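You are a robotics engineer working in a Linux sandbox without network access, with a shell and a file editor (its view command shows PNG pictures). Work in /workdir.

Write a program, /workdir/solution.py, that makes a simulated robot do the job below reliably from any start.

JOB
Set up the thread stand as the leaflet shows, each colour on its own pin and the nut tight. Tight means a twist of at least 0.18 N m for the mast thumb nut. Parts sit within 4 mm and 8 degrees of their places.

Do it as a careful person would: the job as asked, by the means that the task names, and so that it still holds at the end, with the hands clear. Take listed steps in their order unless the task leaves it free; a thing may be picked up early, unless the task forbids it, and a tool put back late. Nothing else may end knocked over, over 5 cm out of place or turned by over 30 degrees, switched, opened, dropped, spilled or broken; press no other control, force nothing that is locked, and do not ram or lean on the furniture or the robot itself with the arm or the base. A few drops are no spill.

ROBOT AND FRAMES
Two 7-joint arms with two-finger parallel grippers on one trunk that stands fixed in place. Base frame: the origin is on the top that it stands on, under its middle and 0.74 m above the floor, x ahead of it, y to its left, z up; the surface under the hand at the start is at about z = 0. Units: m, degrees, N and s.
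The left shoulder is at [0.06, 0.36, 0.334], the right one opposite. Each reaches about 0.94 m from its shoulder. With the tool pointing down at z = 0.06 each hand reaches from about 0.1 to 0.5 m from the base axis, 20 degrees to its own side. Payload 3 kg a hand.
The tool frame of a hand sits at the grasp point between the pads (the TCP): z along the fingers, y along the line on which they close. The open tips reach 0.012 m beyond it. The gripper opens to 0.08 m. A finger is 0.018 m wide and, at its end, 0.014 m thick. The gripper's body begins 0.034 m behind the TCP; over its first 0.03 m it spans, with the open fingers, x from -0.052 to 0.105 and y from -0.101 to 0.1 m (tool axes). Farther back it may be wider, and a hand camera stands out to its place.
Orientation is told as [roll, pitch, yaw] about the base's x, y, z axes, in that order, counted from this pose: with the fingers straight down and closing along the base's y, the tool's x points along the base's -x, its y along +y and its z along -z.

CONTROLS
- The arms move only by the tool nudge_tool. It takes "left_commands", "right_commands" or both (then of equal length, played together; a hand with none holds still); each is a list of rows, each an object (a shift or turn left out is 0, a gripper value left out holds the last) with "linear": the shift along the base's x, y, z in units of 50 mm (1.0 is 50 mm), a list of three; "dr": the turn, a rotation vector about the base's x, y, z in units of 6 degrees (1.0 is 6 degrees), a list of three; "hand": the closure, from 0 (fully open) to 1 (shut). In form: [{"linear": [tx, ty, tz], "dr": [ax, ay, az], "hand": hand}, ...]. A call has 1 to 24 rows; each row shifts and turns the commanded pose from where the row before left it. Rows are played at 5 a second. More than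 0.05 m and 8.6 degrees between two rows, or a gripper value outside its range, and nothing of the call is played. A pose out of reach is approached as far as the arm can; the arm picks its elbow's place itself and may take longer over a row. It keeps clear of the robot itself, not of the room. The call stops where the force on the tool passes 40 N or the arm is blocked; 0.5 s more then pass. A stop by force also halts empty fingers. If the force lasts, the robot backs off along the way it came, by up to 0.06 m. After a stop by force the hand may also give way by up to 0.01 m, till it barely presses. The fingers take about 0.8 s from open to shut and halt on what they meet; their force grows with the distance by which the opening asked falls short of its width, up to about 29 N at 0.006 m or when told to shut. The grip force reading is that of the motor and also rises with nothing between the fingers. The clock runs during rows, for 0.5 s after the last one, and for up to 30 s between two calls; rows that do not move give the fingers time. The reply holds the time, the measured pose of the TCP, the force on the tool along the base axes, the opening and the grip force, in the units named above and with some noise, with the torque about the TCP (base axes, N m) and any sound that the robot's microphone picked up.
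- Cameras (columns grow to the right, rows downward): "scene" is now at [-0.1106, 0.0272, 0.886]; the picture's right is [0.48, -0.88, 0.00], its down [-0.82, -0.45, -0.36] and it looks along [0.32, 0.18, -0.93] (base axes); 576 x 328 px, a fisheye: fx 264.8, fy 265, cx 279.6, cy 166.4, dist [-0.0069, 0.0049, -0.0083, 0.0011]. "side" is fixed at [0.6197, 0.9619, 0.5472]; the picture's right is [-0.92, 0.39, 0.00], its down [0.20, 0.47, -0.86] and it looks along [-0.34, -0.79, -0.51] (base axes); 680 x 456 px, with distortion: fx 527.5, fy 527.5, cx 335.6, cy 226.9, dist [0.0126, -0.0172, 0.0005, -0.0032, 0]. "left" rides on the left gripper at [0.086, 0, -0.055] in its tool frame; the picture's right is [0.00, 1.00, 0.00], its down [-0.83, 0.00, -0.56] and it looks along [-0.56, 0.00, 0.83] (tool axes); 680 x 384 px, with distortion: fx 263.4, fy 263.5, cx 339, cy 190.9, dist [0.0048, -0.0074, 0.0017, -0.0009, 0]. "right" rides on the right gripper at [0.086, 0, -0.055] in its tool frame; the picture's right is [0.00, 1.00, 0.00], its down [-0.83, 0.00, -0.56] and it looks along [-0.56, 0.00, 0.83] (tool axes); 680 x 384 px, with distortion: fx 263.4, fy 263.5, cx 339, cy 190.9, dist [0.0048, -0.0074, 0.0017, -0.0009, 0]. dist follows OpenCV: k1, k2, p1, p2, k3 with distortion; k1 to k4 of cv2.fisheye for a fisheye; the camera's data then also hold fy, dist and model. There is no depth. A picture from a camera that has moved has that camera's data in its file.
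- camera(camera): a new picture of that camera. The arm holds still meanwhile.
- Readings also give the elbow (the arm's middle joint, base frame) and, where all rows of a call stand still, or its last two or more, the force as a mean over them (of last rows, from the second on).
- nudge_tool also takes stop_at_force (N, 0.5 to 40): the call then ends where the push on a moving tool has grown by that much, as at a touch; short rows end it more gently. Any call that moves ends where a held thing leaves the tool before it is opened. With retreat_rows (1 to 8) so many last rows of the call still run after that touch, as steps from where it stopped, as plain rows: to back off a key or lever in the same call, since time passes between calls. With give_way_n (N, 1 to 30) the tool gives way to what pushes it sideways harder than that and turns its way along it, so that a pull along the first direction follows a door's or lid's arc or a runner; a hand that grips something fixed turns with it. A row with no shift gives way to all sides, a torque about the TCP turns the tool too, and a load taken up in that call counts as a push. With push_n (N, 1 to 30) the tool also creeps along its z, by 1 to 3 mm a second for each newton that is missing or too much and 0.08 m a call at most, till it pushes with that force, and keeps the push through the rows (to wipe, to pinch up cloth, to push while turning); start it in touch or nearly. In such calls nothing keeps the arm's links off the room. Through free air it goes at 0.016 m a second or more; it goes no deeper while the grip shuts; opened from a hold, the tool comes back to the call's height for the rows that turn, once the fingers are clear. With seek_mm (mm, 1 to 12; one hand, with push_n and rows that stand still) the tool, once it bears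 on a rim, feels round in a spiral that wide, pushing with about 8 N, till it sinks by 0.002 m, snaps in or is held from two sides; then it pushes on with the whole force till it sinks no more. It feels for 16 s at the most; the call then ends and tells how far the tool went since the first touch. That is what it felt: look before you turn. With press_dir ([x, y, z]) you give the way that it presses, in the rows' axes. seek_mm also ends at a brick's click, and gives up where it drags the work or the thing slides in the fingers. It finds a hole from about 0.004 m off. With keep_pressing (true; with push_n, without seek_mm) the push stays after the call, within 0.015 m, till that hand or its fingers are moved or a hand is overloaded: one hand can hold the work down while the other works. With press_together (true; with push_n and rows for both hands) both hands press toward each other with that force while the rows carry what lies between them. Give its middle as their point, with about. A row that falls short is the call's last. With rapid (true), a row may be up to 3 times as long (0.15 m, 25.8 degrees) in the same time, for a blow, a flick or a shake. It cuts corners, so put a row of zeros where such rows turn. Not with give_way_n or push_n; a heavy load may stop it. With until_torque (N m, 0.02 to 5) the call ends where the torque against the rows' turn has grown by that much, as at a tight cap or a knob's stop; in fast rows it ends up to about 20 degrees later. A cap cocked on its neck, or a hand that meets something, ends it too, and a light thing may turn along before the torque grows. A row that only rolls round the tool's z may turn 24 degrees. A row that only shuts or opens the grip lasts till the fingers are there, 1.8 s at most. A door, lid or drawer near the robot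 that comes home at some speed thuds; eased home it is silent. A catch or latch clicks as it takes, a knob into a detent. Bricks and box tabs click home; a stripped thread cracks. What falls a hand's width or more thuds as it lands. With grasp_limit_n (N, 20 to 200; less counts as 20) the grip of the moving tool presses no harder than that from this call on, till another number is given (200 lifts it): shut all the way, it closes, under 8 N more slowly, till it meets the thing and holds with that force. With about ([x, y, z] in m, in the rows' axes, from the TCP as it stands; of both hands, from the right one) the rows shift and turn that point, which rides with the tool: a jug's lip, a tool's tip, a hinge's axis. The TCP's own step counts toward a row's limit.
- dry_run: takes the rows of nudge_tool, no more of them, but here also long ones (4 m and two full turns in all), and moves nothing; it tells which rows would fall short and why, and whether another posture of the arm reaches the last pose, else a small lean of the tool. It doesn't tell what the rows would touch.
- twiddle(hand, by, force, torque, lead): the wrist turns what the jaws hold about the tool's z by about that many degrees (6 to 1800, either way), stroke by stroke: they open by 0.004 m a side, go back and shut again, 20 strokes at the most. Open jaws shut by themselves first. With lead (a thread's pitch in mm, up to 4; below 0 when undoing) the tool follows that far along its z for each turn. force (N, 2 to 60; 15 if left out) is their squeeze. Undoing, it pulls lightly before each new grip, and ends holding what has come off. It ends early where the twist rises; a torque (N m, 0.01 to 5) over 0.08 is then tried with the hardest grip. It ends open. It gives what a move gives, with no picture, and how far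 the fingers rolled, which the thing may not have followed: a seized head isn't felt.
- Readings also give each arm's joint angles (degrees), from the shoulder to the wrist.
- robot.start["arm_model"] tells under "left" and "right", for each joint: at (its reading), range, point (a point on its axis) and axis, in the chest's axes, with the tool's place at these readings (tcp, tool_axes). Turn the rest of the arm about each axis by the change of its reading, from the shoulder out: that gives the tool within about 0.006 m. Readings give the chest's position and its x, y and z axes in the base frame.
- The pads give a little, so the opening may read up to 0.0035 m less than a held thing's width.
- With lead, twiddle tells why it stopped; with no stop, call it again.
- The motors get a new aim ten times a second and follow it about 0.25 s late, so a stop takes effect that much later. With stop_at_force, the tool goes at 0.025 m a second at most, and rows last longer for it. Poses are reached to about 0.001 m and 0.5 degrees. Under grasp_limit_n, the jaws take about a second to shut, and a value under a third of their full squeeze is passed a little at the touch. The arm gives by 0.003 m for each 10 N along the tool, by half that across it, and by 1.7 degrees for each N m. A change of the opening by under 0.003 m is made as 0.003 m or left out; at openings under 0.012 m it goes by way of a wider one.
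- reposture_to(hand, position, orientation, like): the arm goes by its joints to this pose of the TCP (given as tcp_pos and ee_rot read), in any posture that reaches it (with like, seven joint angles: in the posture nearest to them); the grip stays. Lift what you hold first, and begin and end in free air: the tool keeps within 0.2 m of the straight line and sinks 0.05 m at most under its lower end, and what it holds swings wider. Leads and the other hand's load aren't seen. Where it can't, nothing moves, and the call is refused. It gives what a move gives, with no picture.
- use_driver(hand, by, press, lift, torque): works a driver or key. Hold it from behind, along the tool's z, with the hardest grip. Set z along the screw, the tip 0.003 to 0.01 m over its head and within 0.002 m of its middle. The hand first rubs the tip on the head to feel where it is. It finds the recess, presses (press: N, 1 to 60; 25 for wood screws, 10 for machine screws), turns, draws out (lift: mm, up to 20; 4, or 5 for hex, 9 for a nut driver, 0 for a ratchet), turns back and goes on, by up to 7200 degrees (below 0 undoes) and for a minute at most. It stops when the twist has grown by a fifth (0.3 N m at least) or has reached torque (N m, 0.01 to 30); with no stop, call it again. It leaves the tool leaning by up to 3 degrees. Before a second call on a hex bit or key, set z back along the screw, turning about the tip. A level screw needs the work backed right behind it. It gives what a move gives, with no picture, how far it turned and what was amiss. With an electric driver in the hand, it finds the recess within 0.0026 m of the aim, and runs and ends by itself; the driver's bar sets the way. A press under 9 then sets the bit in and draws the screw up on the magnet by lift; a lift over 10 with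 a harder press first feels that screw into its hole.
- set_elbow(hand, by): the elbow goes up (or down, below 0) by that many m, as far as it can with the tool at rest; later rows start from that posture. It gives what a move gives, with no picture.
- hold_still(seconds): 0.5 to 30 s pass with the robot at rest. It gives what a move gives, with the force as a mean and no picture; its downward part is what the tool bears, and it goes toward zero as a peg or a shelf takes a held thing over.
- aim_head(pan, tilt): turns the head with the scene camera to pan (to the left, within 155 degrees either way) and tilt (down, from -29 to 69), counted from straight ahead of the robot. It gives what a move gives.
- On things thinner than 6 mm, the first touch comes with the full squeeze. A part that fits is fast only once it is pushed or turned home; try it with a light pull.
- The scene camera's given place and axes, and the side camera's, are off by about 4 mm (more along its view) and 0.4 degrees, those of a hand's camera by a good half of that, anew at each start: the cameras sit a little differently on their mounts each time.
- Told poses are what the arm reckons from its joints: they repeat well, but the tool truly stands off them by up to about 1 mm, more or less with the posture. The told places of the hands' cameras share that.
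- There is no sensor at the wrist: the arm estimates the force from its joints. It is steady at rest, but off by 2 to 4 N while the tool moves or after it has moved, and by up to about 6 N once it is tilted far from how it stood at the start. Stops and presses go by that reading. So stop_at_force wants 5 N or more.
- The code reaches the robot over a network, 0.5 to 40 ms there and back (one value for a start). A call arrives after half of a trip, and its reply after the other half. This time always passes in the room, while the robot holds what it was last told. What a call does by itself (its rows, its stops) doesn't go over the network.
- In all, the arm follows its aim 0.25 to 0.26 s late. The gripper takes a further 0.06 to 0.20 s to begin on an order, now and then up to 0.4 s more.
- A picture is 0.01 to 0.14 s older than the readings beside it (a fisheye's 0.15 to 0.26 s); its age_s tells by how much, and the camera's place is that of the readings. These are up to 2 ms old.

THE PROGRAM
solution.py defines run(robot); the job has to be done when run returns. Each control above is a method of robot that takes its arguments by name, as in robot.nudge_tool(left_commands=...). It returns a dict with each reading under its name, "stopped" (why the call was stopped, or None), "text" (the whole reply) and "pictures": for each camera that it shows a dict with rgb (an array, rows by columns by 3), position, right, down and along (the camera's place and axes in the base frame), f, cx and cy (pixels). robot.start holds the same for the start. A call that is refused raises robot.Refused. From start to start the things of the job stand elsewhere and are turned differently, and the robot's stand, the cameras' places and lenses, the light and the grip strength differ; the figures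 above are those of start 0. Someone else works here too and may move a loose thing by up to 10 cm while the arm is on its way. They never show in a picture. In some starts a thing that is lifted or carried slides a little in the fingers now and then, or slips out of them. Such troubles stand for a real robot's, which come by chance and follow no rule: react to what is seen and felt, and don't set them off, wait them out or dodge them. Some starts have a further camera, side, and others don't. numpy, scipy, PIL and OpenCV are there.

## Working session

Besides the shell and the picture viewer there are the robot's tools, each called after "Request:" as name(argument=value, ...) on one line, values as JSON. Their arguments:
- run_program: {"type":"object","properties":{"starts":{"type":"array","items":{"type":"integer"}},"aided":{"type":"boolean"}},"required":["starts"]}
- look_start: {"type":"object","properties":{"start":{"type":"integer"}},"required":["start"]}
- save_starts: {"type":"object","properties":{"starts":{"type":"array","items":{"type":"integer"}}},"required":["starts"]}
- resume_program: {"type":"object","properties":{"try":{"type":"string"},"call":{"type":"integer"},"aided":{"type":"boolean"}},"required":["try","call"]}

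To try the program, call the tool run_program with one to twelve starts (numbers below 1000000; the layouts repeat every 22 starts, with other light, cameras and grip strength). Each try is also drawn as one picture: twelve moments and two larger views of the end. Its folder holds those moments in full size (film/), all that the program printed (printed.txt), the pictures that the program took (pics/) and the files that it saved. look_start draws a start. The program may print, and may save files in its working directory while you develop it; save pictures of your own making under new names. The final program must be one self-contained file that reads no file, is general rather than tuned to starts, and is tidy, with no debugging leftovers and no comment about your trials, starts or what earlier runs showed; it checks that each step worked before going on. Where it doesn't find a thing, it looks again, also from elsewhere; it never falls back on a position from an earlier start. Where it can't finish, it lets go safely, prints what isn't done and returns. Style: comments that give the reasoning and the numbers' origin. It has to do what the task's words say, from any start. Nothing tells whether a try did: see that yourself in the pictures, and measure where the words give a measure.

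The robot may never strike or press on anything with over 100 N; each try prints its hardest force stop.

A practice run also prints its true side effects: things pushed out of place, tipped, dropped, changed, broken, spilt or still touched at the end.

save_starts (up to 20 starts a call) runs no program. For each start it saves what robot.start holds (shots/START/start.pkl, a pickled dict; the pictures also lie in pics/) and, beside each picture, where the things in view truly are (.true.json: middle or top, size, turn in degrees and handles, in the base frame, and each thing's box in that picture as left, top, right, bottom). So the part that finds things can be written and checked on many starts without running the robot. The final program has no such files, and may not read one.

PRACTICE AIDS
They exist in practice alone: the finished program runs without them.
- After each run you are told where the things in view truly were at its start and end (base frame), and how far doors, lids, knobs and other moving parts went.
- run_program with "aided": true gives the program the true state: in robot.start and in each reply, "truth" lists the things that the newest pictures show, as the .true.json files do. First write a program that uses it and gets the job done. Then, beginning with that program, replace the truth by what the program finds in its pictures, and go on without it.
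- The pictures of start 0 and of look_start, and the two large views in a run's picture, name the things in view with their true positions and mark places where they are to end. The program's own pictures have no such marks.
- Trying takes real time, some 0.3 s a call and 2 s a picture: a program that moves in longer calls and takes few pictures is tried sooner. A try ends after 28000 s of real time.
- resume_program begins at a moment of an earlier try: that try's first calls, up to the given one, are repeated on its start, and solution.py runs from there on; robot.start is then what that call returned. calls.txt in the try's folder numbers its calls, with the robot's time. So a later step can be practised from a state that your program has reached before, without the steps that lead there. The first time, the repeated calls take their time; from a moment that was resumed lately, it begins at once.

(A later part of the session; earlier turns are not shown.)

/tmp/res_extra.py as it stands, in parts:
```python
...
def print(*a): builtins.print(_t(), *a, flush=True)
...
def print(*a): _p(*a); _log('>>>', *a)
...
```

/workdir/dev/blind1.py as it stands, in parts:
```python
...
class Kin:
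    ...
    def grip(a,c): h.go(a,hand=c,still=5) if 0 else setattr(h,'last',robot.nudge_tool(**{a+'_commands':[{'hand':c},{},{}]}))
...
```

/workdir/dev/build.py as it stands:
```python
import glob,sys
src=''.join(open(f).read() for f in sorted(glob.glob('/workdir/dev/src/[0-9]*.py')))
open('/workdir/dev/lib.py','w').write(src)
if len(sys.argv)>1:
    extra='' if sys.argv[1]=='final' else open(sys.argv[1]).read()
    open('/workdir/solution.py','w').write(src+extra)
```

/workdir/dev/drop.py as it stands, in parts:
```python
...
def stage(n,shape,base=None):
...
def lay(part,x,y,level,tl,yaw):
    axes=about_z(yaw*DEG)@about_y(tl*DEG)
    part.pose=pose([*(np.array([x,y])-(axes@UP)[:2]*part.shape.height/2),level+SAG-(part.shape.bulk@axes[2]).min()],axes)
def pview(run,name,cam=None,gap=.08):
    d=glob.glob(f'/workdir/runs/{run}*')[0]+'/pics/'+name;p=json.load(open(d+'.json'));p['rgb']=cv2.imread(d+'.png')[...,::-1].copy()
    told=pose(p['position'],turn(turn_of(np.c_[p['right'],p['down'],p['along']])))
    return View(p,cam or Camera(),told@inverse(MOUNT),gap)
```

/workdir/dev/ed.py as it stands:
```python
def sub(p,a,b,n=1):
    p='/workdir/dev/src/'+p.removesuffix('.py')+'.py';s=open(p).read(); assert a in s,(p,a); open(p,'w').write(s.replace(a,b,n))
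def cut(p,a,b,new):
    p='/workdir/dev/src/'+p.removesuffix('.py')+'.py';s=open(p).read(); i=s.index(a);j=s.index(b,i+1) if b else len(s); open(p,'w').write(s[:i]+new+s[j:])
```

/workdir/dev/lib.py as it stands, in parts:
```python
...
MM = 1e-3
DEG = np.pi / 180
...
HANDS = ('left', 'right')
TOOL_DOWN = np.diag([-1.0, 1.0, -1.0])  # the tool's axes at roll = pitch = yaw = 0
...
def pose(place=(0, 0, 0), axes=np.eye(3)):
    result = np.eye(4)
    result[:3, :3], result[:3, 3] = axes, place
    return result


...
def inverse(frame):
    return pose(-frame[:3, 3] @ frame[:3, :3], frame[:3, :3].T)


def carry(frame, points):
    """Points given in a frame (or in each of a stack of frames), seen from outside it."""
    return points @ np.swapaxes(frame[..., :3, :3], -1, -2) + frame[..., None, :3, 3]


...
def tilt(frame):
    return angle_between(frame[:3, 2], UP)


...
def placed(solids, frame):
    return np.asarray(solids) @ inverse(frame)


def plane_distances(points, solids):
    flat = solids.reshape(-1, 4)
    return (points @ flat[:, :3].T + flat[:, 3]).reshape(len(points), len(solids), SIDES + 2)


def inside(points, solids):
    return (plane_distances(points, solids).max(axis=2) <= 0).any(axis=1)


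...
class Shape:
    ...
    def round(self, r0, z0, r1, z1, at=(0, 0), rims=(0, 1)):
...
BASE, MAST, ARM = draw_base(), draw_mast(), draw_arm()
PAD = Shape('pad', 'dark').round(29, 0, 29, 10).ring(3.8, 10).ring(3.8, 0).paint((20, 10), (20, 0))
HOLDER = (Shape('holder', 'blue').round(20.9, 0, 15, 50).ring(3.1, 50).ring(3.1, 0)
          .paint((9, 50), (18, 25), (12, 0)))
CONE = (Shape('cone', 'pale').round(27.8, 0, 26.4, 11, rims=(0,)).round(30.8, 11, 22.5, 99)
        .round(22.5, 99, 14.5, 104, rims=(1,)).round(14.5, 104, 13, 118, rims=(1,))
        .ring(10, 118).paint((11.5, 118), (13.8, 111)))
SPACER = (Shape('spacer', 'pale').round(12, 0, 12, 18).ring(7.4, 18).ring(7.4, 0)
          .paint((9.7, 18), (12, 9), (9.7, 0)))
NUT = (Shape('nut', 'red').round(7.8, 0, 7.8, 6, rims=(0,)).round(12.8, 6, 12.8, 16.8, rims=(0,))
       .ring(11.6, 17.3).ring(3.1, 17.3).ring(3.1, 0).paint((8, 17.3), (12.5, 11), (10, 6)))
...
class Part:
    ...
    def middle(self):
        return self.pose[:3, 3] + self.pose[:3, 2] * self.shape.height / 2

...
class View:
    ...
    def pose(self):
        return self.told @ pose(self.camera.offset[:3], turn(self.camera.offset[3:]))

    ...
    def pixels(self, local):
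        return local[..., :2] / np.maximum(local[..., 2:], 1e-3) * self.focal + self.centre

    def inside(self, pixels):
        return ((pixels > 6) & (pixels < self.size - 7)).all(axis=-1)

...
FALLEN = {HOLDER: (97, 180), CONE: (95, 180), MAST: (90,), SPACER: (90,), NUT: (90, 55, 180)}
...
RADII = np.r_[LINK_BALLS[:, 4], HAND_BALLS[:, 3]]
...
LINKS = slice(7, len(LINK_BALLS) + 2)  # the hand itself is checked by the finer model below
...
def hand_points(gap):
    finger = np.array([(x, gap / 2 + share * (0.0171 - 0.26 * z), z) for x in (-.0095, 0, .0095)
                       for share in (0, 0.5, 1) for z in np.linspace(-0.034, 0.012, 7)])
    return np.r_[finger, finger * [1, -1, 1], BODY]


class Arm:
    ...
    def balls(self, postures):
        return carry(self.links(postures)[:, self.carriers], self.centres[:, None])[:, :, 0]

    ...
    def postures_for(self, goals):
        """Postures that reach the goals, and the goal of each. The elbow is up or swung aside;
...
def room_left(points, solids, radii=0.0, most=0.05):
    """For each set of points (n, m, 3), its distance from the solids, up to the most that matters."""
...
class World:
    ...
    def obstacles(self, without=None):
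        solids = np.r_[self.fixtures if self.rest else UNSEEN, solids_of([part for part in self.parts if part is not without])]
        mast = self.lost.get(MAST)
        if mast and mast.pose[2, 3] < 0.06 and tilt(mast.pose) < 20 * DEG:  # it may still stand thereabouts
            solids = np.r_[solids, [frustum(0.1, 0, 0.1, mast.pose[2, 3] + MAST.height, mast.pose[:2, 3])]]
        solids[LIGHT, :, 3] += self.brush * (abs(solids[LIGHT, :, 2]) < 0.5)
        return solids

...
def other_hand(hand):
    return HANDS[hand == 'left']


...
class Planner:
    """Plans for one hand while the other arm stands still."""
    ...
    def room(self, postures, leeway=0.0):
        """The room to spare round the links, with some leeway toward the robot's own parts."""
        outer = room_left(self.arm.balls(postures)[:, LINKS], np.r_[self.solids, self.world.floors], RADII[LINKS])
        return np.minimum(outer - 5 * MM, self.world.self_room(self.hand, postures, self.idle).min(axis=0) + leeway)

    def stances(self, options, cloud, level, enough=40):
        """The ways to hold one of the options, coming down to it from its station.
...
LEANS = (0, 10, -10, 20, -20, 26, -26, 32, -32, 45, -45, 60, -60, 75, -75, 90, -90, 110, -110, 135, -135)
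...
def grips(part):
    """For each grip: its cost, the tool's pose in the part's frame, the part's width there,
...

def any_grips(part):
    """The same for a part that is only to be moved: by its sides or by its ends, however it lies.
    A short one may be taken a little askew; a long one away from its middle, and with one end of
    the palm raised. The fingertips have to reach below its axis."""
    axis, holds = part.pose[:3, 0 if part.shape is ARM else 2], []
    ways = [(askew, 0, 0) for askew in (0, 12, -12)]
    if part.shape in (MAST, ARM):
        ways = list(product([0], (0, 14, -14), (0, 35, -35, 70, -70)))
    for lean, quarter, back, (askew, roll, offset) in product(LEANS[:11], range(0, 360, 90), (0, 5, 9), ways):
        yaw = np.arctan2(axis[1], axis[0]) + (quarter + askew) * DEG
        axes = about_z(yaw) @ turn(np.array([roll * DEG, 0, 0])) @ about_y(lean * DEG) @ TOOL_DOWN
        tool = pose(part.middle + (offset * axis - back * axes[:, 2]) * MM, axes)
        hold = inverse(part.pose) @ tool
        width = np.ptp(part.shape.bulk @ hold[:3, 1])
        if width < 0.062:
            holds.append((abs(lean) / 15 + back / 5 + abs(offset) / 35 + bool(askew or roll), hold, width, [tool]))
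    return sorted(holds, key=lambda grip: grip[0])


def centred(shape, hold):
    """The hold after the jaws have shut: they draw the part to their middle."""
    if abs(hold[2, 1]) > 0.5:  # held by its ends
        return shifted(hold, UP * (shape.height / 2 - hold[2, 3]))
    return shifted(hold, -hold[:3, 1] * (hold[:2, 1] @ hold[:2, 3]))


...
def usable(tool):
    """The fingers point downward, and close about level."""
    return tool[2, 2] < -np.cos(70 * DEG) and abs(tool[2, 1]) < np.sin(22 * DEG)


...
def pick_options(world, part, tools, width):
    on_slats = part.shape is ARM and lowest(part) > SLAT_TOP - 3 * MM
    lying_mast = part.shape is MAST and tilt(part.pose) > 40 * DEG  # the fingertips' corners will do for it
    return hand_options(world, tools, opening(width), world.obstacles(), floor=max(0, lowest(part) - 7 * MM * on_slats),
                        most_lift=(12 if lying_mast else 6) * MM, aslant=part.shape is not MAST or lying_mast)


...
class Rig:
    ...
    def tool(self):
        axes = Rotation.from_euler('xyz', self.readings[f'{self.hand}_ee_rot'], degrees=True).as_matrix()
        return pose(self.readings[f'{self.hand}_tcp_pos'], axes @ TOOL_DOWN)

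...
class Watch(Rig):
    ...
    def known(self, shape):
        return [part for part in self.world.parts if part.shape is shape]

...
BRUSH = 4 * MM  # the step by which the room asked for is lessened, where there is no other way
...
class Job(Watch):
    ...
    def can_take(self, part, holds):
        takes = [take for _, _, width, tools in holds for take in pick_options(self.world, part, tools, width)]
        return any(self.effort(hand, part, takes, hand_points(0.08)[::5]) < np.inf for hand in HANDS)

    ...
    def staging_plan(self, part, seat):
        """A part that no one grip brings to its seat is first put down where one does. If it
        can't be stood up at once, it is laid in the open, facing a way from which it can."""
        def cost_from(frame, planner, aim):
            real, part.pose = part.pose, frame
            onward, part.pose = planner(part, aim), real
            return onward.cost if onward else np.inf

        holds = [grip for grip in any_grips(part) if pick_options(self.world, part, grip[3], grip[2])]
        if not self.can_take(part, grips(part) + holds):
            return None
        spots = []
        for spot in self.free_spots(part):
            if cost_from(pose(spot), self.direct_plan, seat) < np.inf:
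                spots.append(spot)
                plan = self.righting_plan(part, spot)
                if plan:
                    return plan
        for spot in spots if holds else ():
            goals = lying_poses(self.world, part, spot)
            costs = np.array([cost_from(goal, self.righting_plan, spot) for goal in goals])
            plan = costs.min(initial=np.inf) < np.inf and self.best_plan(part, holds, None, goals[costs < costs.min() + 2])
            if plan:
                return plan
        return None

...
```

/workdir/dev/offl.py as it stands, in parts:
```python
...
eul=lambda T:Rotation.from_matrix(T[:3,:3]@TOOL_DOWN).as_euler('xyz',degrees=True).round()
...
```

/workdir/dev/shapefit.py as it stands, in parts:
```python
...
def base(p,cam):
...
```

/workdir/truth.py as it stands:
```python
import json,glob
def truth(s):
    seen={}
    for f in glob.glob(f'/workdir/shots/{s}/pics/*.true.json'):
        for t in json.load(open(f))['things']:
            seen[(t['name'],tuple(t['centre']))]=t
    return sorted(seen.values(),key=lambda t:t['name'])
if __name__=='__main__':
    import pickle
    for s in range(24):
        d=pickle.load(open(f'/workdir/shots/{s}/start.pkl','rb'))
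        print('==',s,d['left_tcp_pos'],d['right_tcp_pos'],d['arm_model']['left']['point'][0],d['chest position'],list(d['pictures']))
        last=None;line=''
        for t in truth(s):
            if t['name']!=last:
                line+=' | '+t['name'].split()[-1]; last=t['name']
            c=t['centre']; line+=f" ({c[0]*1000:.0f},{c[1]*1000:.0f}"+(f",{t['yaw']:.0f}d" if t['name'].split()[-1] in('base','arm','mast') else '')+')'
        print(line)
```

```bash
cd /workdir/dev; cat >> drop.py <<'EOF'
def fallen(seed):
    """A random rest pose after a slip: half of them rolled up against something."""
    g=np.random.default_rng(seed);shape=[HOLDER,CONE,NUT,SPACER,CONE,HOLDER,PAD,ARM,MAST,NUT][seed%10];n=int(g.integers(22))
    j,p,seat=stage(n,shape);w=j.world;base=j.known(BASE)[0];rest=w.rest.pose[:2,3]
    solids=np.r_[w.obstacles(p),w.body];plate=base.solids()[:1]
    def level(x,y):
        pt=np.array([[x,y,.004]])
        return .014 if inside(pt,plate)[0] else .008 if inside(pt,w.floors[1:])[0] or (y>rest[1]+.43 and -.275<x-rest[0]<.01) else 0
    def free(): return room_left(carry(p.pose[None],p.shape.bulk),solids)[0]>0 and room_left(carry(p.pose[None],p.shape.bulk),w.floors)[0]>-.001
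    for _ in range(500):
        a=p0=p.middle[:2] if _==0 else p0
        x,y=a+g.random()*(base.pose[:2,3]-a)+g.normal(0,.05,2)
        tl={PAD:0,ARM:0,NUT:g.choice([90,90,180,0]),SPACER:g.choice([90,90,0]),MAST:90}.get(shape,FALLEN.get(shape,[0])[0]);yaw=g.uniform(0,360)
        lay(p,x,y,level(x,y),tl,yaw)
        if not free(): continue
        if tl and tl<170 and shape is not MAST:
            d=np.array([-np.sin(yaw*DEG),np.cos(yaw*DEG)])*g.choice([-1,1])*.002
            for _ in range(int(g.exponential(.12)/.002)):
                keep=p.pose;lv=level(x+d[0],y+d[1])
                if lv>level(x,y): break
                lay(p,x+d[0],y+d[1],lv,tl,yaw)
                if room_left(carry(p.pose[None],p.shape.bulk),solids)[0]<=0: p.pose=keep;break
                x,y=x+d[0],y+d[1]
        if x>0.05 and y>rest[1]-.28: return j,p,seat,n
    return fallen(seed+10000)
def where(j,p): 
    b=j.known(BASE)[0];return f"{p.shape.name} mid {(p.middle*1e3).round()} tilt {tilt(p.pose)/DEG:.0f} axis {np.degrees(np.arctan2(*p.pose[1::-1,0 if p.shape is ARM else 2])):.0f} | rel rest {((p.middle-j.world.rest.pose[:3,3])[:2]*1e3).round()} rel base {((p.middle-b.pose[:3,3])[:2]*1e3).round()}"
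EOF
cat > /tmp/mc.py <<'EOF'
from drop import *
a,b=map(int,sys.argv[1:3]);bad=[]
for seed in range(a,b):
    j,p,seat,n=fallen(seed);t=time.process_time();j.world.brush=3*BRUSH
    ok=j.can_take(p,grips(p)) or j.can_take(p,any_grips(p))
    if not ok: print(seed,'L',n,where(j,p),f'{time.process_time()-t:.1f}s',flush=True);bad.append(seed)
print('bad',len(bad),'of',b-a,bad)
EOF
export OMP_NUM_THREADS=1 PYTHONPATH=$PYTHONPATH:.; time ( python3 /tmp/mc.py 0 100 > /tmp/mc0.txt 2>&1 & python3 /tmp/mc.py 100 200 > /tmp/mc1.txt 2>&1; wait ); cat /tmp/mc0.txt /tmp/mc1.txt
```

```text
12 L 13 nut mid [385.  71.  28.] tilt 90 axis 83 | rel rest [-98. 316.] rel base [33. 24.] 0.4s
13 L 19 spacer mid [422. -18.  27.] tilt 90 axis -19 | rel rest [-61. 277.] rel base [ 67. -18.] 0.4s
19 L 12 nut mid [353.  10.  28.] tilt 90 axis -101 | rel rest [-130.  255.] rel base [-15. -46.] 0.4s
24 L 8 cone mid [359. -17.  27.] tilt 95 axis -155 | rel rest [-124.  428.] rel base [ 10. 126.] 0.2s
33 L 19 spacer mid [392.   3.  24.] tilt 0 axis 0 | rel rest [-91. 298.] rel base [36.  4.] 0.5s
34 L 1 cone mid [481. 106.  27.] tilt 95 axis -76 | rel rest [ -2. 351.] rel base [127.  54.] 0.2s
41 L 14 cone mid [366. -18.  27.] tilt 95 axis -44 | rel rest [-117.  427.] rel base [ -6. 138.] 0.2s
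53 L 16 spacer mid [ 159. -344.   13.] tilt 90 axis -79 | rel rest [-324.  101.] rel base [-197. -193.] 2.3s
59 L 17 nut mid [475.  -5.   9.] tilt 180 axis 58 | rel rest [ -8. 240.] rel base [128. -57.] 0.3s
63 L 10 spacer mid [200. -69.  27.] tilt 90 axis 62 | rel rest [-283.  276.] rel base [-65. -16.] 0.4s
74 L 4 cone mid [435. 268.  27.] tilt 95 axis -171 | rel rest [-48. 413.] rel base [ 19. 126.] 0.2s
89 L 18 nut mid [288. -90.  23.] tilt 180 axis 178 | rel rest [-145.  255.] rel base [ -0. -45.] 0.3s
94 L 0 cone mid [373. 276.  27.] tilt 95 axis 179 | rel rest [-110.  421.] rel base [ 28. 123.] 0.2s
99 L 21 nut mid [ 329. -144.   23.] tilt 180 axis -155 | rel rest [-154.  201.] rel base [-24. -97.] 0.3s
bad 14 of 100 [12, 13, 19, 24, 33, 34, 41, 53, 59, 63, 74, 89, 94, 99]
101 L 6 cone mid [421. 121.  27.] tilt 95 axis -28 | rel rest [-62. 416.] rel base [ 65. 127.] 0.2s
120 L 7 holder mid [ 493. -330.   27.] tilt 97 axis 12 | rel rest [ 10. 115.] rel base [ 109. -186.] 0.3s
169 L 19 nut mid [  53. -258.   14.] tilt 90 axis -85 | rel rest [-430.   37.] rel base [-302. -258.] 2.2s
171 L 17 cone mid [113. 242.  27.] tilt 95 axis 82 | rel rest [-370.  487.] rel base [-234.  191.] 0.6s
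174 L 7 cone mid [402. -24.  27.] tilt 95 axis -13 | rel rest [-81. 421.] rel base [ 18. 121.] 0.2s
179 L 21 nut mid [311. -62.  23.] tilt 0 axis 0 | rel rest [-172.  283.] rel base [-42. -16.] 0.5s
191 L 2 cone mid [398.  79.  27.] tilt 95 axis -156 | rel rest [-85. 424.] rel base [ 48. 134.] 0.2s
bad 7 of 100 [101, 120, 169, 171, 174, 179, 191]
real	0m43.292s
user	1m21.529s
sys	0m1.115s
```

```bash
cd /workdir/dev; cp -r src src_044; python3 - <<'EOF'
from ed import *
cut('7_grips','def any_grips(part):','def centred(shape, hold):','''def any_grips(world, part):
    """The same for a part that is only to be moved, however it lies: by its sides or by its ends,
    askew, away from its middle, and with one end of the palm raised. Of these many, a sample of
    the plainer ones that leave the hand room is returned."""
    long_way = np.eye(3)[0 if part.shape is ARM else 2]
    axis, reach = part.pose[:3, :3] @ long_way, np.ptp(part.shape.bulk @ long_way) / 2 - 0.012
    offsets = np.linspace(-reach, reach, 7 if reach > 0.03 else 3) if reach > 0.01 else [0]
    quarters = range(0, 360, 180 if reach > 0.02 else 90)  # the jaws span only a short part from end to end
    lean, roll, askew, quarter, back, offset = np.array(list(product(
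        LEANS[:11], (0, 14, -14, 26, -26), (0, 12, -12, 24, -24), quarters, (0, 5 * MM, 9 * MM), offsets))).T
    yaw = np.arctan2(axis[1], axis[0]) + (quarter + askew) * DEG
    tools = np.tile(np.eye(4), (len(yaw), 1, 1))
    tools[:, :3, :3] = Rotation.from_euler('ZXY', np.c_[yaw, roll * DEG, lean * DEG]).as_matrix() @ TOOL_DOWN
    tools[:, :3, 3] = part.middle + offset[:, None] * axis - back[:, None] * tools[:, :3, 2]
    costs = abs(lean) / 15 + abs(roll) / 14 + abs(askew) / 10 + back / (5 * MM) + abs(offset) / 0.03
    costs[(quarter % 180 > 0) & (offset != 0)] = np.inf
    order = np.argsort(costs + 2 * np.random.default_rng().random(len(costs)))[:np.isfinite(costs).sum()]
    holds, solids, outline = [], world.obstacles(part), hand_points(0.04)[::9]
    for batch in np.array_split(order, len(order) // 200 + 1):
        for index in batch[room_left(carry(tools[batch], outline), np.r_[solids, world.floors]) > -6 * MM]:
            hold = inverse(part.pose) @ tools[index]
            bulk = carry(inverse(hold), part.shape.bulk)
            width = np.ptp(bulk[abs(bulk[:, 0]) < abs(bulk[:, 0]).min() + 0.02, 1])
            if width < 0.066 and pick_options(world, part, [tools[index]], width):
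                holds.append((costs[index], hold, width, [tools[index]]))
        if len(holds) > 150:
            break
    return sorted(holds, key=lambda grip: grip[0])


''')
sub('7_grips',"abs(tool[2, 1]) < np.sin(22 * DEG)","abs(tool[2, 1]) < np.sin(28 * DEG)")
sub('9b_job',"holds = [grip for grip in any_grips(part) if pick_options(self.world, part, grip[3], grip[2])]","holds = any_grips(self.world, part)")
EOF
grep -n "def cut" -A12 ed.py; python3 build.py; cat > /tmp/mc.py <<'EOF'
from drop import *
bad=[]
def cases():
    for seed in map(int,sys.argv[1:]):
        if seed==-1: j,p,seat=stage(232,HOLDER);lay(p,.715,-.2735,0,97,0);yield seed,j,p,12
        elif seed==-2: j,p,seat=stage(235,CONE);lay(p,.520,.366,0,95,-84.3);yield seed,j,p,15
        else: j,p,seat,n=fallen(seed);yield seed,j,p,n
for seed,j,p,n in cases():
    t=time.process_time();j.world.brush=3*BRUSH;H=any_grips(j.world,p);t1=time.process_time()-t
    ok=j.can_take(p,H)
    print(seed,'OK ' if ok else 'NO ',len(H),f'{H[0][0]:.1f}' if H else '','L',n,where(j,p),f'{t1:.1f}s {time.process_time()-t:.1f}s',flush=True)
EOF
export OMP_NUM_THREADS=1 PYTHONPATH=$PYTHONPATH:.; time ( python3 /tmp/mc.py -1 -2 12 13 19 24 33 34 41 53 59 > /tmp/mc0.txt 2>&1 & python3 /tmp/mc.py 63 74 89 94 99 101 120 169 171 174 179 191 > /tmp/mc1.txt 2>&1; wait ); cat /tmp/mc0.txt /tmp/mc1.txt
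```

```text
3:def cut(p,a,b,new):
4-    p='/workdir/dev/src/'+p.removesuffix('.py')+'.py';s=open(p).read(); i=s.index(a);j=s.index(b,i+1) if b else len(s); open(p,'w').write(s[:i]+new+s[j:])
-1 NO  5 3.8 L 12 holder mid [ 715. -274.   19.] tilt 97 axis 0 | rel rest [232. -29.] rel base [ 347. -330.] 0.4s 0.4s
-2 OK  157 1.6 L 15 cone mid [520. 366.  27.] tilt 95 axis -84 | rel rest [ 37. 511.] rel base [166. 222.] 1.1s 1.7s
12 NO  0  L 13 nut mid [385.  71.  28.] tilt 90 axis 83 | rel rest [-98. 316.] rel base [33. 24.] 0.3s 0.3s
13 NO  0  L 19 spacer mid [422. -18.  27.] tilt 90 axis -19 | rel rest [-61. 277.] rel base [ 67. -18.] 0.3s 0.3s
19 NO  0  L 12 nut mid [353.  10.  28.] tilt 90 axis -101 | rel rest [-130.  255.] rel base [-15. -46.] 0.3s 0.3s
24 OK  155 3.4 L 8 cone mid [359. -17.  27.] tilt 95 axis -155 | rel rest [-124.  428.] rel base [ 10. 126.] 1.9s 2.7s
33 NO  0  L 19 spacer mid [392.   3.  24.] tilt 0 axis 0 | rel rest [-91. 298.] rel base [36.  4.] 0.3s 0.3s
34 OK  1 7.7 L 1 cone mid [481. 106.  27.] tilt 95 axis -76 | rel rest [ -2. 351.] rel base [127.  54.] 1.4s 1.4s
41 OK  165 1.6 L 14 cone mid [366. -18.  27.] tilt 95 axis -44 | rel rest [-117.  427.] rel base [ -6. 138.] 1.2s 2.0s
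53 NO  213 0.0 L 16 spacer mid [ 159. -344.   13.] tilt 90 axis -79 | rel rest [-324.  101.] rel base [-197. -193.] 0.6s 1.9s
59 NO  1 5.2 L 17 nut mid [475.  -5.   9.] tilt 180 axis 58 | rel rest [ -8. 240.] rel base [128. -57.] 0.4s 0.4s
63 NO  0  L 10 spacer mid [200. -69.  27.] tilt 90 axis 62 | rel rest [-283.  276.] rel base [-65. -16.] 0.3s 0.3s
74 OK  84 1.7 L 4 cone mid [435. 268.  27.] tilt 95 axis -171 | rel rest [-48. 413.] rel base [ 19. 126.] 2.6s 3.4s
89 NO  0  L 18 nut mid [288. -90.  23.] tilt 180 axis 178 | rel rest [-145.  255.] rel base [ -0. -45.] 0.3s 0.3s
94 OK  101 2.0 L 0 cone mid [373. 276.  27.] tilt 95 axis 179 | rel rest [-110.  421.] rel base [ 28. 123.] 2.3s 2.9s
99 NO  0  L 21 nut mid [ 329. -144.   23.] tilt 180 axis -155 | rel rest [-154.  201.] rel base [-24. -97.] 0.4s 0.4s
101 OK  153 2.6 L 6 cone mid [421. 121.  27.] tilt 95 axis -28 | rel rest [-62. 416.] rel base [ 65. 127.] 1.9s 2.7s
120 OK  159 1.6 L 7 holder mid [ 493. -330.   27.] tilt 97 axis 12 | rel rest [ 10. 115.] rel base [ 109. -186.] 1.6s 2.2s
169 NO  215 0.0 L 19 nut mid [  53. -258.   14.] tilt 90 axis -85 | rel rest [-430.   37.] rel base [-302. -258.] 0.5s 1.7s
171 OK  206 0.0 L 17 cone mid [113. 242.  27.] tilt 95 axis 82 | rel rest [-370.  487.] rel base [-234.  191.] 0.6s 1.5s
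174 OK  84 2.2 L 7 cone mid [402. -24.  27.] tilt 95 axis -13 | rel rest [-81. 421.] rel base [ 18. 121.] 2.2s 2.6s
179 NO  0  L 21 nut mid [311. -62.  23.] tilt 0 axis 0 | rel rest [-172.  283.] rel base [-42. -16.] 0.3s 0.3s
191 OK  167 1.6 L 2 cone mid [398.  79.  27.] tilt 95 axis -156 | rel rest [-85. 424.] rel base [ 48. 134.] 1.1s 1.9s
real	0m21.041s
user	0m31.265s
sys	0m1.902s
```

```bash
cd /workdir/dev; cat > /tmp/a.py <<'EOF'
from drop import *
for wall in (0,.006):
  j,p,seat=stage(232,HOLDER);lay(p,.715,-.2735,0,97,0);j.world.brush=.012
  j.world.fixtures[5]=placed(j.world.fixtures[5],pose([wall,0,0]))
  H=any_grips(j.world,p);print('wall',wall,len(H))
  for h in H[:12]:
    for o in pick_options(j.world,p,h[3],h[2]):
        s=f'{eul(o.tool)} {o.tool[:3,3]*1e3} {o.slant} c{h[0]:.1f} w{h[2]*1e3:.0f}'
        for hand in HANDS:
            P_=Planner(j.world,hand,j.parked[other_hand(hand)],p);q,w=P_.arm.postures_for(o.tool[None])
            if len(q):
                k=P_.room(q).argmax();b=P_.arm.balls(q[k:k+1])[0][LINKS];d=plane_distances(b,P_.solids).max(axis=2)-RADII[LINKS][:,None];i=np.unravel_index(d.argmin(),d.shape)
                s+=f' | {hand} n{len(q)} room {P_.room(q).max()*1e3:.0f} ball {i[0]+7} solid {i[1]} st {len(P_.stances([o],hand_points(.08)[::5],0))}'
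        print(s)
EOF
export OMP_NUM_THREADS=1; PYTHONPATH=$PYTHONPATH:. python3 /tmp/a.py
```

```text
wall 0 5
[ -0. -32.  12.] [ 702.1 -273.5   20.5] [0. 0. 1.] c3.8 w45 | right n6 room -16 ball 18 solid 5 st 0
[ -0. -32.  12.] [ 702.1 -273.5   20.5] [-0.2 -0.1  1. ] c3.8 w45 | right n6 room -16 ball 18 solid 5 st 0
[ -0. -32.  12.] [ 702.1 -273.5   20.5] [-0.6 -0.1  1. ] c3.8 w45 | right n6 room -16 ball 18 solid 5 st 0
[ -0. -32.  12.] [ 699.5 -274.1   24.8] [0. 0. 1.] c4.8 w45 | right n6 room -13 ball 18 solid 5 st 0
[ -0. -32.  12.] [ 699.5 -274.1   24.8] [-0.2 -0.1  1. ] c4.8 w45 | right n6 room -13 ball 18 solid 5 st 0
[ -0. -32.  12.] [ 697.4 -274.5   28.2] [0. 0. 1.] c5.6 w45 | right n6 room -11 ball 18 solid 5 st 0
[ -0. -32.  12.] [ 697.4 -274.5   28.2] [-0.2 -0.1  1. ] c5.6 w45 | right n6 room -11 ball 18 solid 5 st 0
[ -0. -32.  12.] [ 697.4 -274.5   28.2] [-0.6 -0.1  1. ] c5.6 w45 | right n6 room -11 ball 18 solid 5 st 0
[  19.   43. -142.] [ 698.5 -274.2   28.6] [0. 0. 1.] c7.8 w51 | right n1 room -1 ball 21 solid 46 st 0
[  19.   43. -142.] [ 698.5 -274.2   28.6] [-0.4 -0.1  1. ] c7.8 w51 | right n1 room -1 ball 21 solid 46 st 0
[  19.   43. -142.] [ 698.5 -274.2   28.6] [-1.  -0.2  1. ] c7.8 w51 | right n1 room -1 ball 21 solid 46 st 0
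[  19.   43. -142.] [ 695.7 -274.7   28.6] [0. 0. 1.] c8.6 w51 | right n1 room -0 ball 21 solid 46 st 0
[  19.   43. -142.] [ 695.7 -274.7   28.6] [-0.4 -0.1  1. ] c8.6 w51 | right n1 room -0 ball 21 solid 46 st 0
[  19.   43. -142.] [ 695.7 -274.7   28.6] [-1.  -0.2  1. ] c8.6 w51 | right n1 room -0 ball 21 solid 46 st 0
wall 0.006 13
[  0. -20.   0.] [ 700.4 -273.5   25.2] [0. 0. 1.] c2.8 w42 | right n5 room 4 ball 19 solid 46 st 1
[  0. -20.   0.] [ 700.4 -273.5   25.2] [-0.1  0.   1. ] c2.8 w42 | right n5 room 4 ball 19 solid 46 st 0
[  0. -20.   0.] [ 700.4 -273.5   25.2] [-0.4  0.   1. ] c2.8 w42 | right n5 room 4 ball 19 solid 46 st 0
[ -0. -26.  12.] [ 702.1 -273.5   20.5] [0. 0. 1.] c3.4 w45 | right n6 room -3 ball 19 solid 46 st 0
[ -0. -26.  12.] [ 702.1 -273.5   20.5] [-0.2 -0.   1. ] c3.4 w45 | right n6 room -3 ball 19 solid 46 st 0
[ -0. -26.  12.] [ 702.1 -273.5   20.5] [-0.5 -0.1  1. ] c3.4 w45 | right n6 room -3 ball 19 solid 46 st 0
[  0. -20.   0.] [ 699.  -273.5   29. ] [0. 0. 1.] c3.6 w42 | right n5 room 3 ball 19 solid 46 st 1
[  0. -20.   0.] [ 699.  -273.5   29. ] [-0.1  0.   1. ] c3.6 w42 | right n5 room 3 ball 19 solid 46 st 0
[  0. -20.   0.] [ 699.  -273.5   29. ] [-0.4  0.   1. ] c3.6 w42 | right n5 room 3 ball 19 solid 46 st 0
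[ -0. -32.  12.] [ 702.1 -273.5   20.5] [0. 0. 1.] c3.8 w45 | right n6 room -10 ball 18 solid 5 st 0
[ -0. -32.  12.] [ 702.1 -273.5   20.5] [-0.2 -0.1  1. ] c3.8 w45 | right n6 room -10 ball 18 solid 5 st 0
[ -0. -32.  12.] [ 702.1 -273.5   20.5] [-0.6 -0.1  1. ] c3.8 w45 | right n6 room -10 ball 18 solid 5 st 0
[ -0. -26.  12.] [ 700. -274.   25.] [0. 0. 1.] c4.4 w45 | right n6 room -4 ball 19 solid 46 st 0
[ -0. -26.  12.] [ 700. -274.   25.] [-0.2 -0.   1. ] c4.4 w45 | right n6 room -4 ball 19 solid 46 st 0
[ -0. -26.  12.] [ 700. -274.   25.] [-0.5 -0.1  1. ] c4.4 w45 | right n6 room -4 ball 19 solid 46 st 0
[ -0. -32.  12.] [ 699.5 -274.1   24.8] [0. 0. 1.] c4.8 w45 | right n6 room -7 ball 18 solid 5 st 0
[ -0. -32.  12.] [ 699.5 -274.1   24.8] [-0.2 -0.1  1. ] c4.8 w45 | right n6 room -7 ball 18 solid 5 st 0
[ -0. -26.  12.] [ 698.2 -274.3   28.6] [0. 0. 1.] c5.2 w45 | right n6 room -6 ball 19 solid 46 st 0
[ -0. -26.  12.] [ 698.2 -274.3   28.6] [-0.2 -0.   1. ] c5.2 w45 | right n6 room -6 ball 19 solid 46 st 0
[ -0. -26.  12.] [ 698.2 -274.3   28.6] [-0.5 -0.1  1. ] c5.2 w45 | right n6 room -6 ball 19 solid 46 st 0
[ -0. -32.  12.] [ 697.4 -274.5   28.2] [0. 0. 1.] c5.6 w45 | right n6 room -5 ball 18 solid 5 st 0
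[ -0. -32.  12.] [ 697.4 -274.5   28.2] [-0.2 -0.1  1. ] c5.6 w45 | right n6 room -5 ball 18 solid 5 st 0
[ -0. -32.  12.] [ 697.4 -274.5   28.2] [-0.6 -0.1  1. ] c5.6 w45 | right n6 room -5 ball 18 solid 5 st 0
[ 16. -25.   5.] [ 698.6 -276.2   28.4] [0. 0. 1.] c6.2 w44 | right n6 room 7 ball 18 solid 4 st 2
[ 16. -25.   5.] [ 698.6 -276.2   28.4] [-0.2 -0.1  1. ] c6.2 w44 | right n6 room 7 ball 18 solid 4 st 2
[ 16. -25.   5.] [ 698.6 -276.2   28.4] [-0.4 -0.3  1. ] c6.2 w44 | right n6 room 7 ball 18 solid 4 st 2
[-16. -31.  33.] [ 699.3 -273.6   28.6] [0. 0. 1.] c7.0 w50 | right n7 room 17 ball 21 solid 46 st 1
[-16. -31.  33.] [ 699.3 -273.6   28.6] [-0.3 -0.   1. ] c7.0 w50 | right n7 room 17 ball 21 solid 46 st 1
[-16. -31.  33.] [ 699.3 -273.6   28.6] [-0.7 -0.   1. ] c7.0 w50 | right n7 room 17 ball 21 solid 46 st 0
[-16. -31.  33.] [ 697.  -273.8   28.6] [0. 0. 1.] c7.8 w50 | right n7 room 15 ball 21 solid 46 st 1
[-16. -31.  33.] [ 697.  -273.8   28.6] [-0.3 -0.   1. ] c7.8 w50 | right n7 room 15 ball 21 solid 46 st 1
[-16. -31.  33.] [ 697.  -273.8   28.6] [-0.7 -0.   1. ] c7.8 w50 | right n7 room 15 ball 21 solid 46 st 0
[  19.   43. -142.] [ 698.5 -274.2   28.6] [0. 0. 1.] c7.8 w51 | right n1 room -1 ball 21 solid 46 st 0
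[  19.   43. -142.] [ 698.5 -274.2   28.6] [-0.4 -0.1  1. ] c7.8 w51 | right n1 room -1 ball 21 solid 46 st 0
[  19.   43. -142.] [ 698.5 -274.2   28.6] [-1.  -0.2  1. ] c7.8 w51 | right n1 room -1 ball 21 solid 46 st 0
```

```bash
cd /workdir/dev; cat > /tmp/a.py <<'EOF'
from drop import *
tiles=[]
for s in (220,222,227,230,231,232,235,238,239,241):
    run=f'04{3 if s<232 else 4}_start{s}';m=[t for t in truth(s%22) if 'mast' in t['name']][0]['centre']
    X,Y=np.meshgrid(np.arange(.30,.18,-.0005),np.arange(.10,-.14,-.0005),indexing='ij');G=np.stack([X+m[0],Y+m[1],0*X],-1)
    best=None
    for f in sorted(glob.glob(f'/workdir/runs/{run}/pics/*_right.json'),key=lambda p:int(p.split('/')[-1].split('_')[0]))[1:16]:
        v=pview(run,f.split('/')[-1][:-5]);uv=v.pixels(carry(inverse(v.pose),G.reshape(-1,3)));k=v.inside(uv).mean()-.2*abs(v.pose[1,3]-m[1]+.02)-.6*abs(uv[:,1].mean()-150)/400
        if best is None or k>best[0]: best=k,v,uv
    _,v,uv=best;uv=uv.reshape(*X.shape,2).astype(np.float32)
    im=cv2.remap(np.clip(v.image,0,255).astype(np.uint8)[...,::-1].copy(),uv[...,0],uv[...,1],cv2.INTER_CUBIC);im=np.clip((im.astype(float)-im.mean())*2+120,0,255).astype(np.uint8)
    for x,c in ((.25,(0,0,255)),(.26,(0,255,0)),(.27,(255,0,0))):
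        r=int((.30-x)/.0005);im[r,::12]=c;im[r,1::12]=c
    cv2.putText(im,str(s),(4,16),0,.55,(0,255,255),1);tiles.append(im)
cv2.imwrite('/tmp/m.png',np.vstack([np.hstack(tiles[i:i+2]) for i in range(0,10,2)]))
EOF
export OMP_NUM_THREADS=1; PYTHONPATH=$PYTHONPATH:. python3 /tmp/a.py
```

```text
(no output)
```

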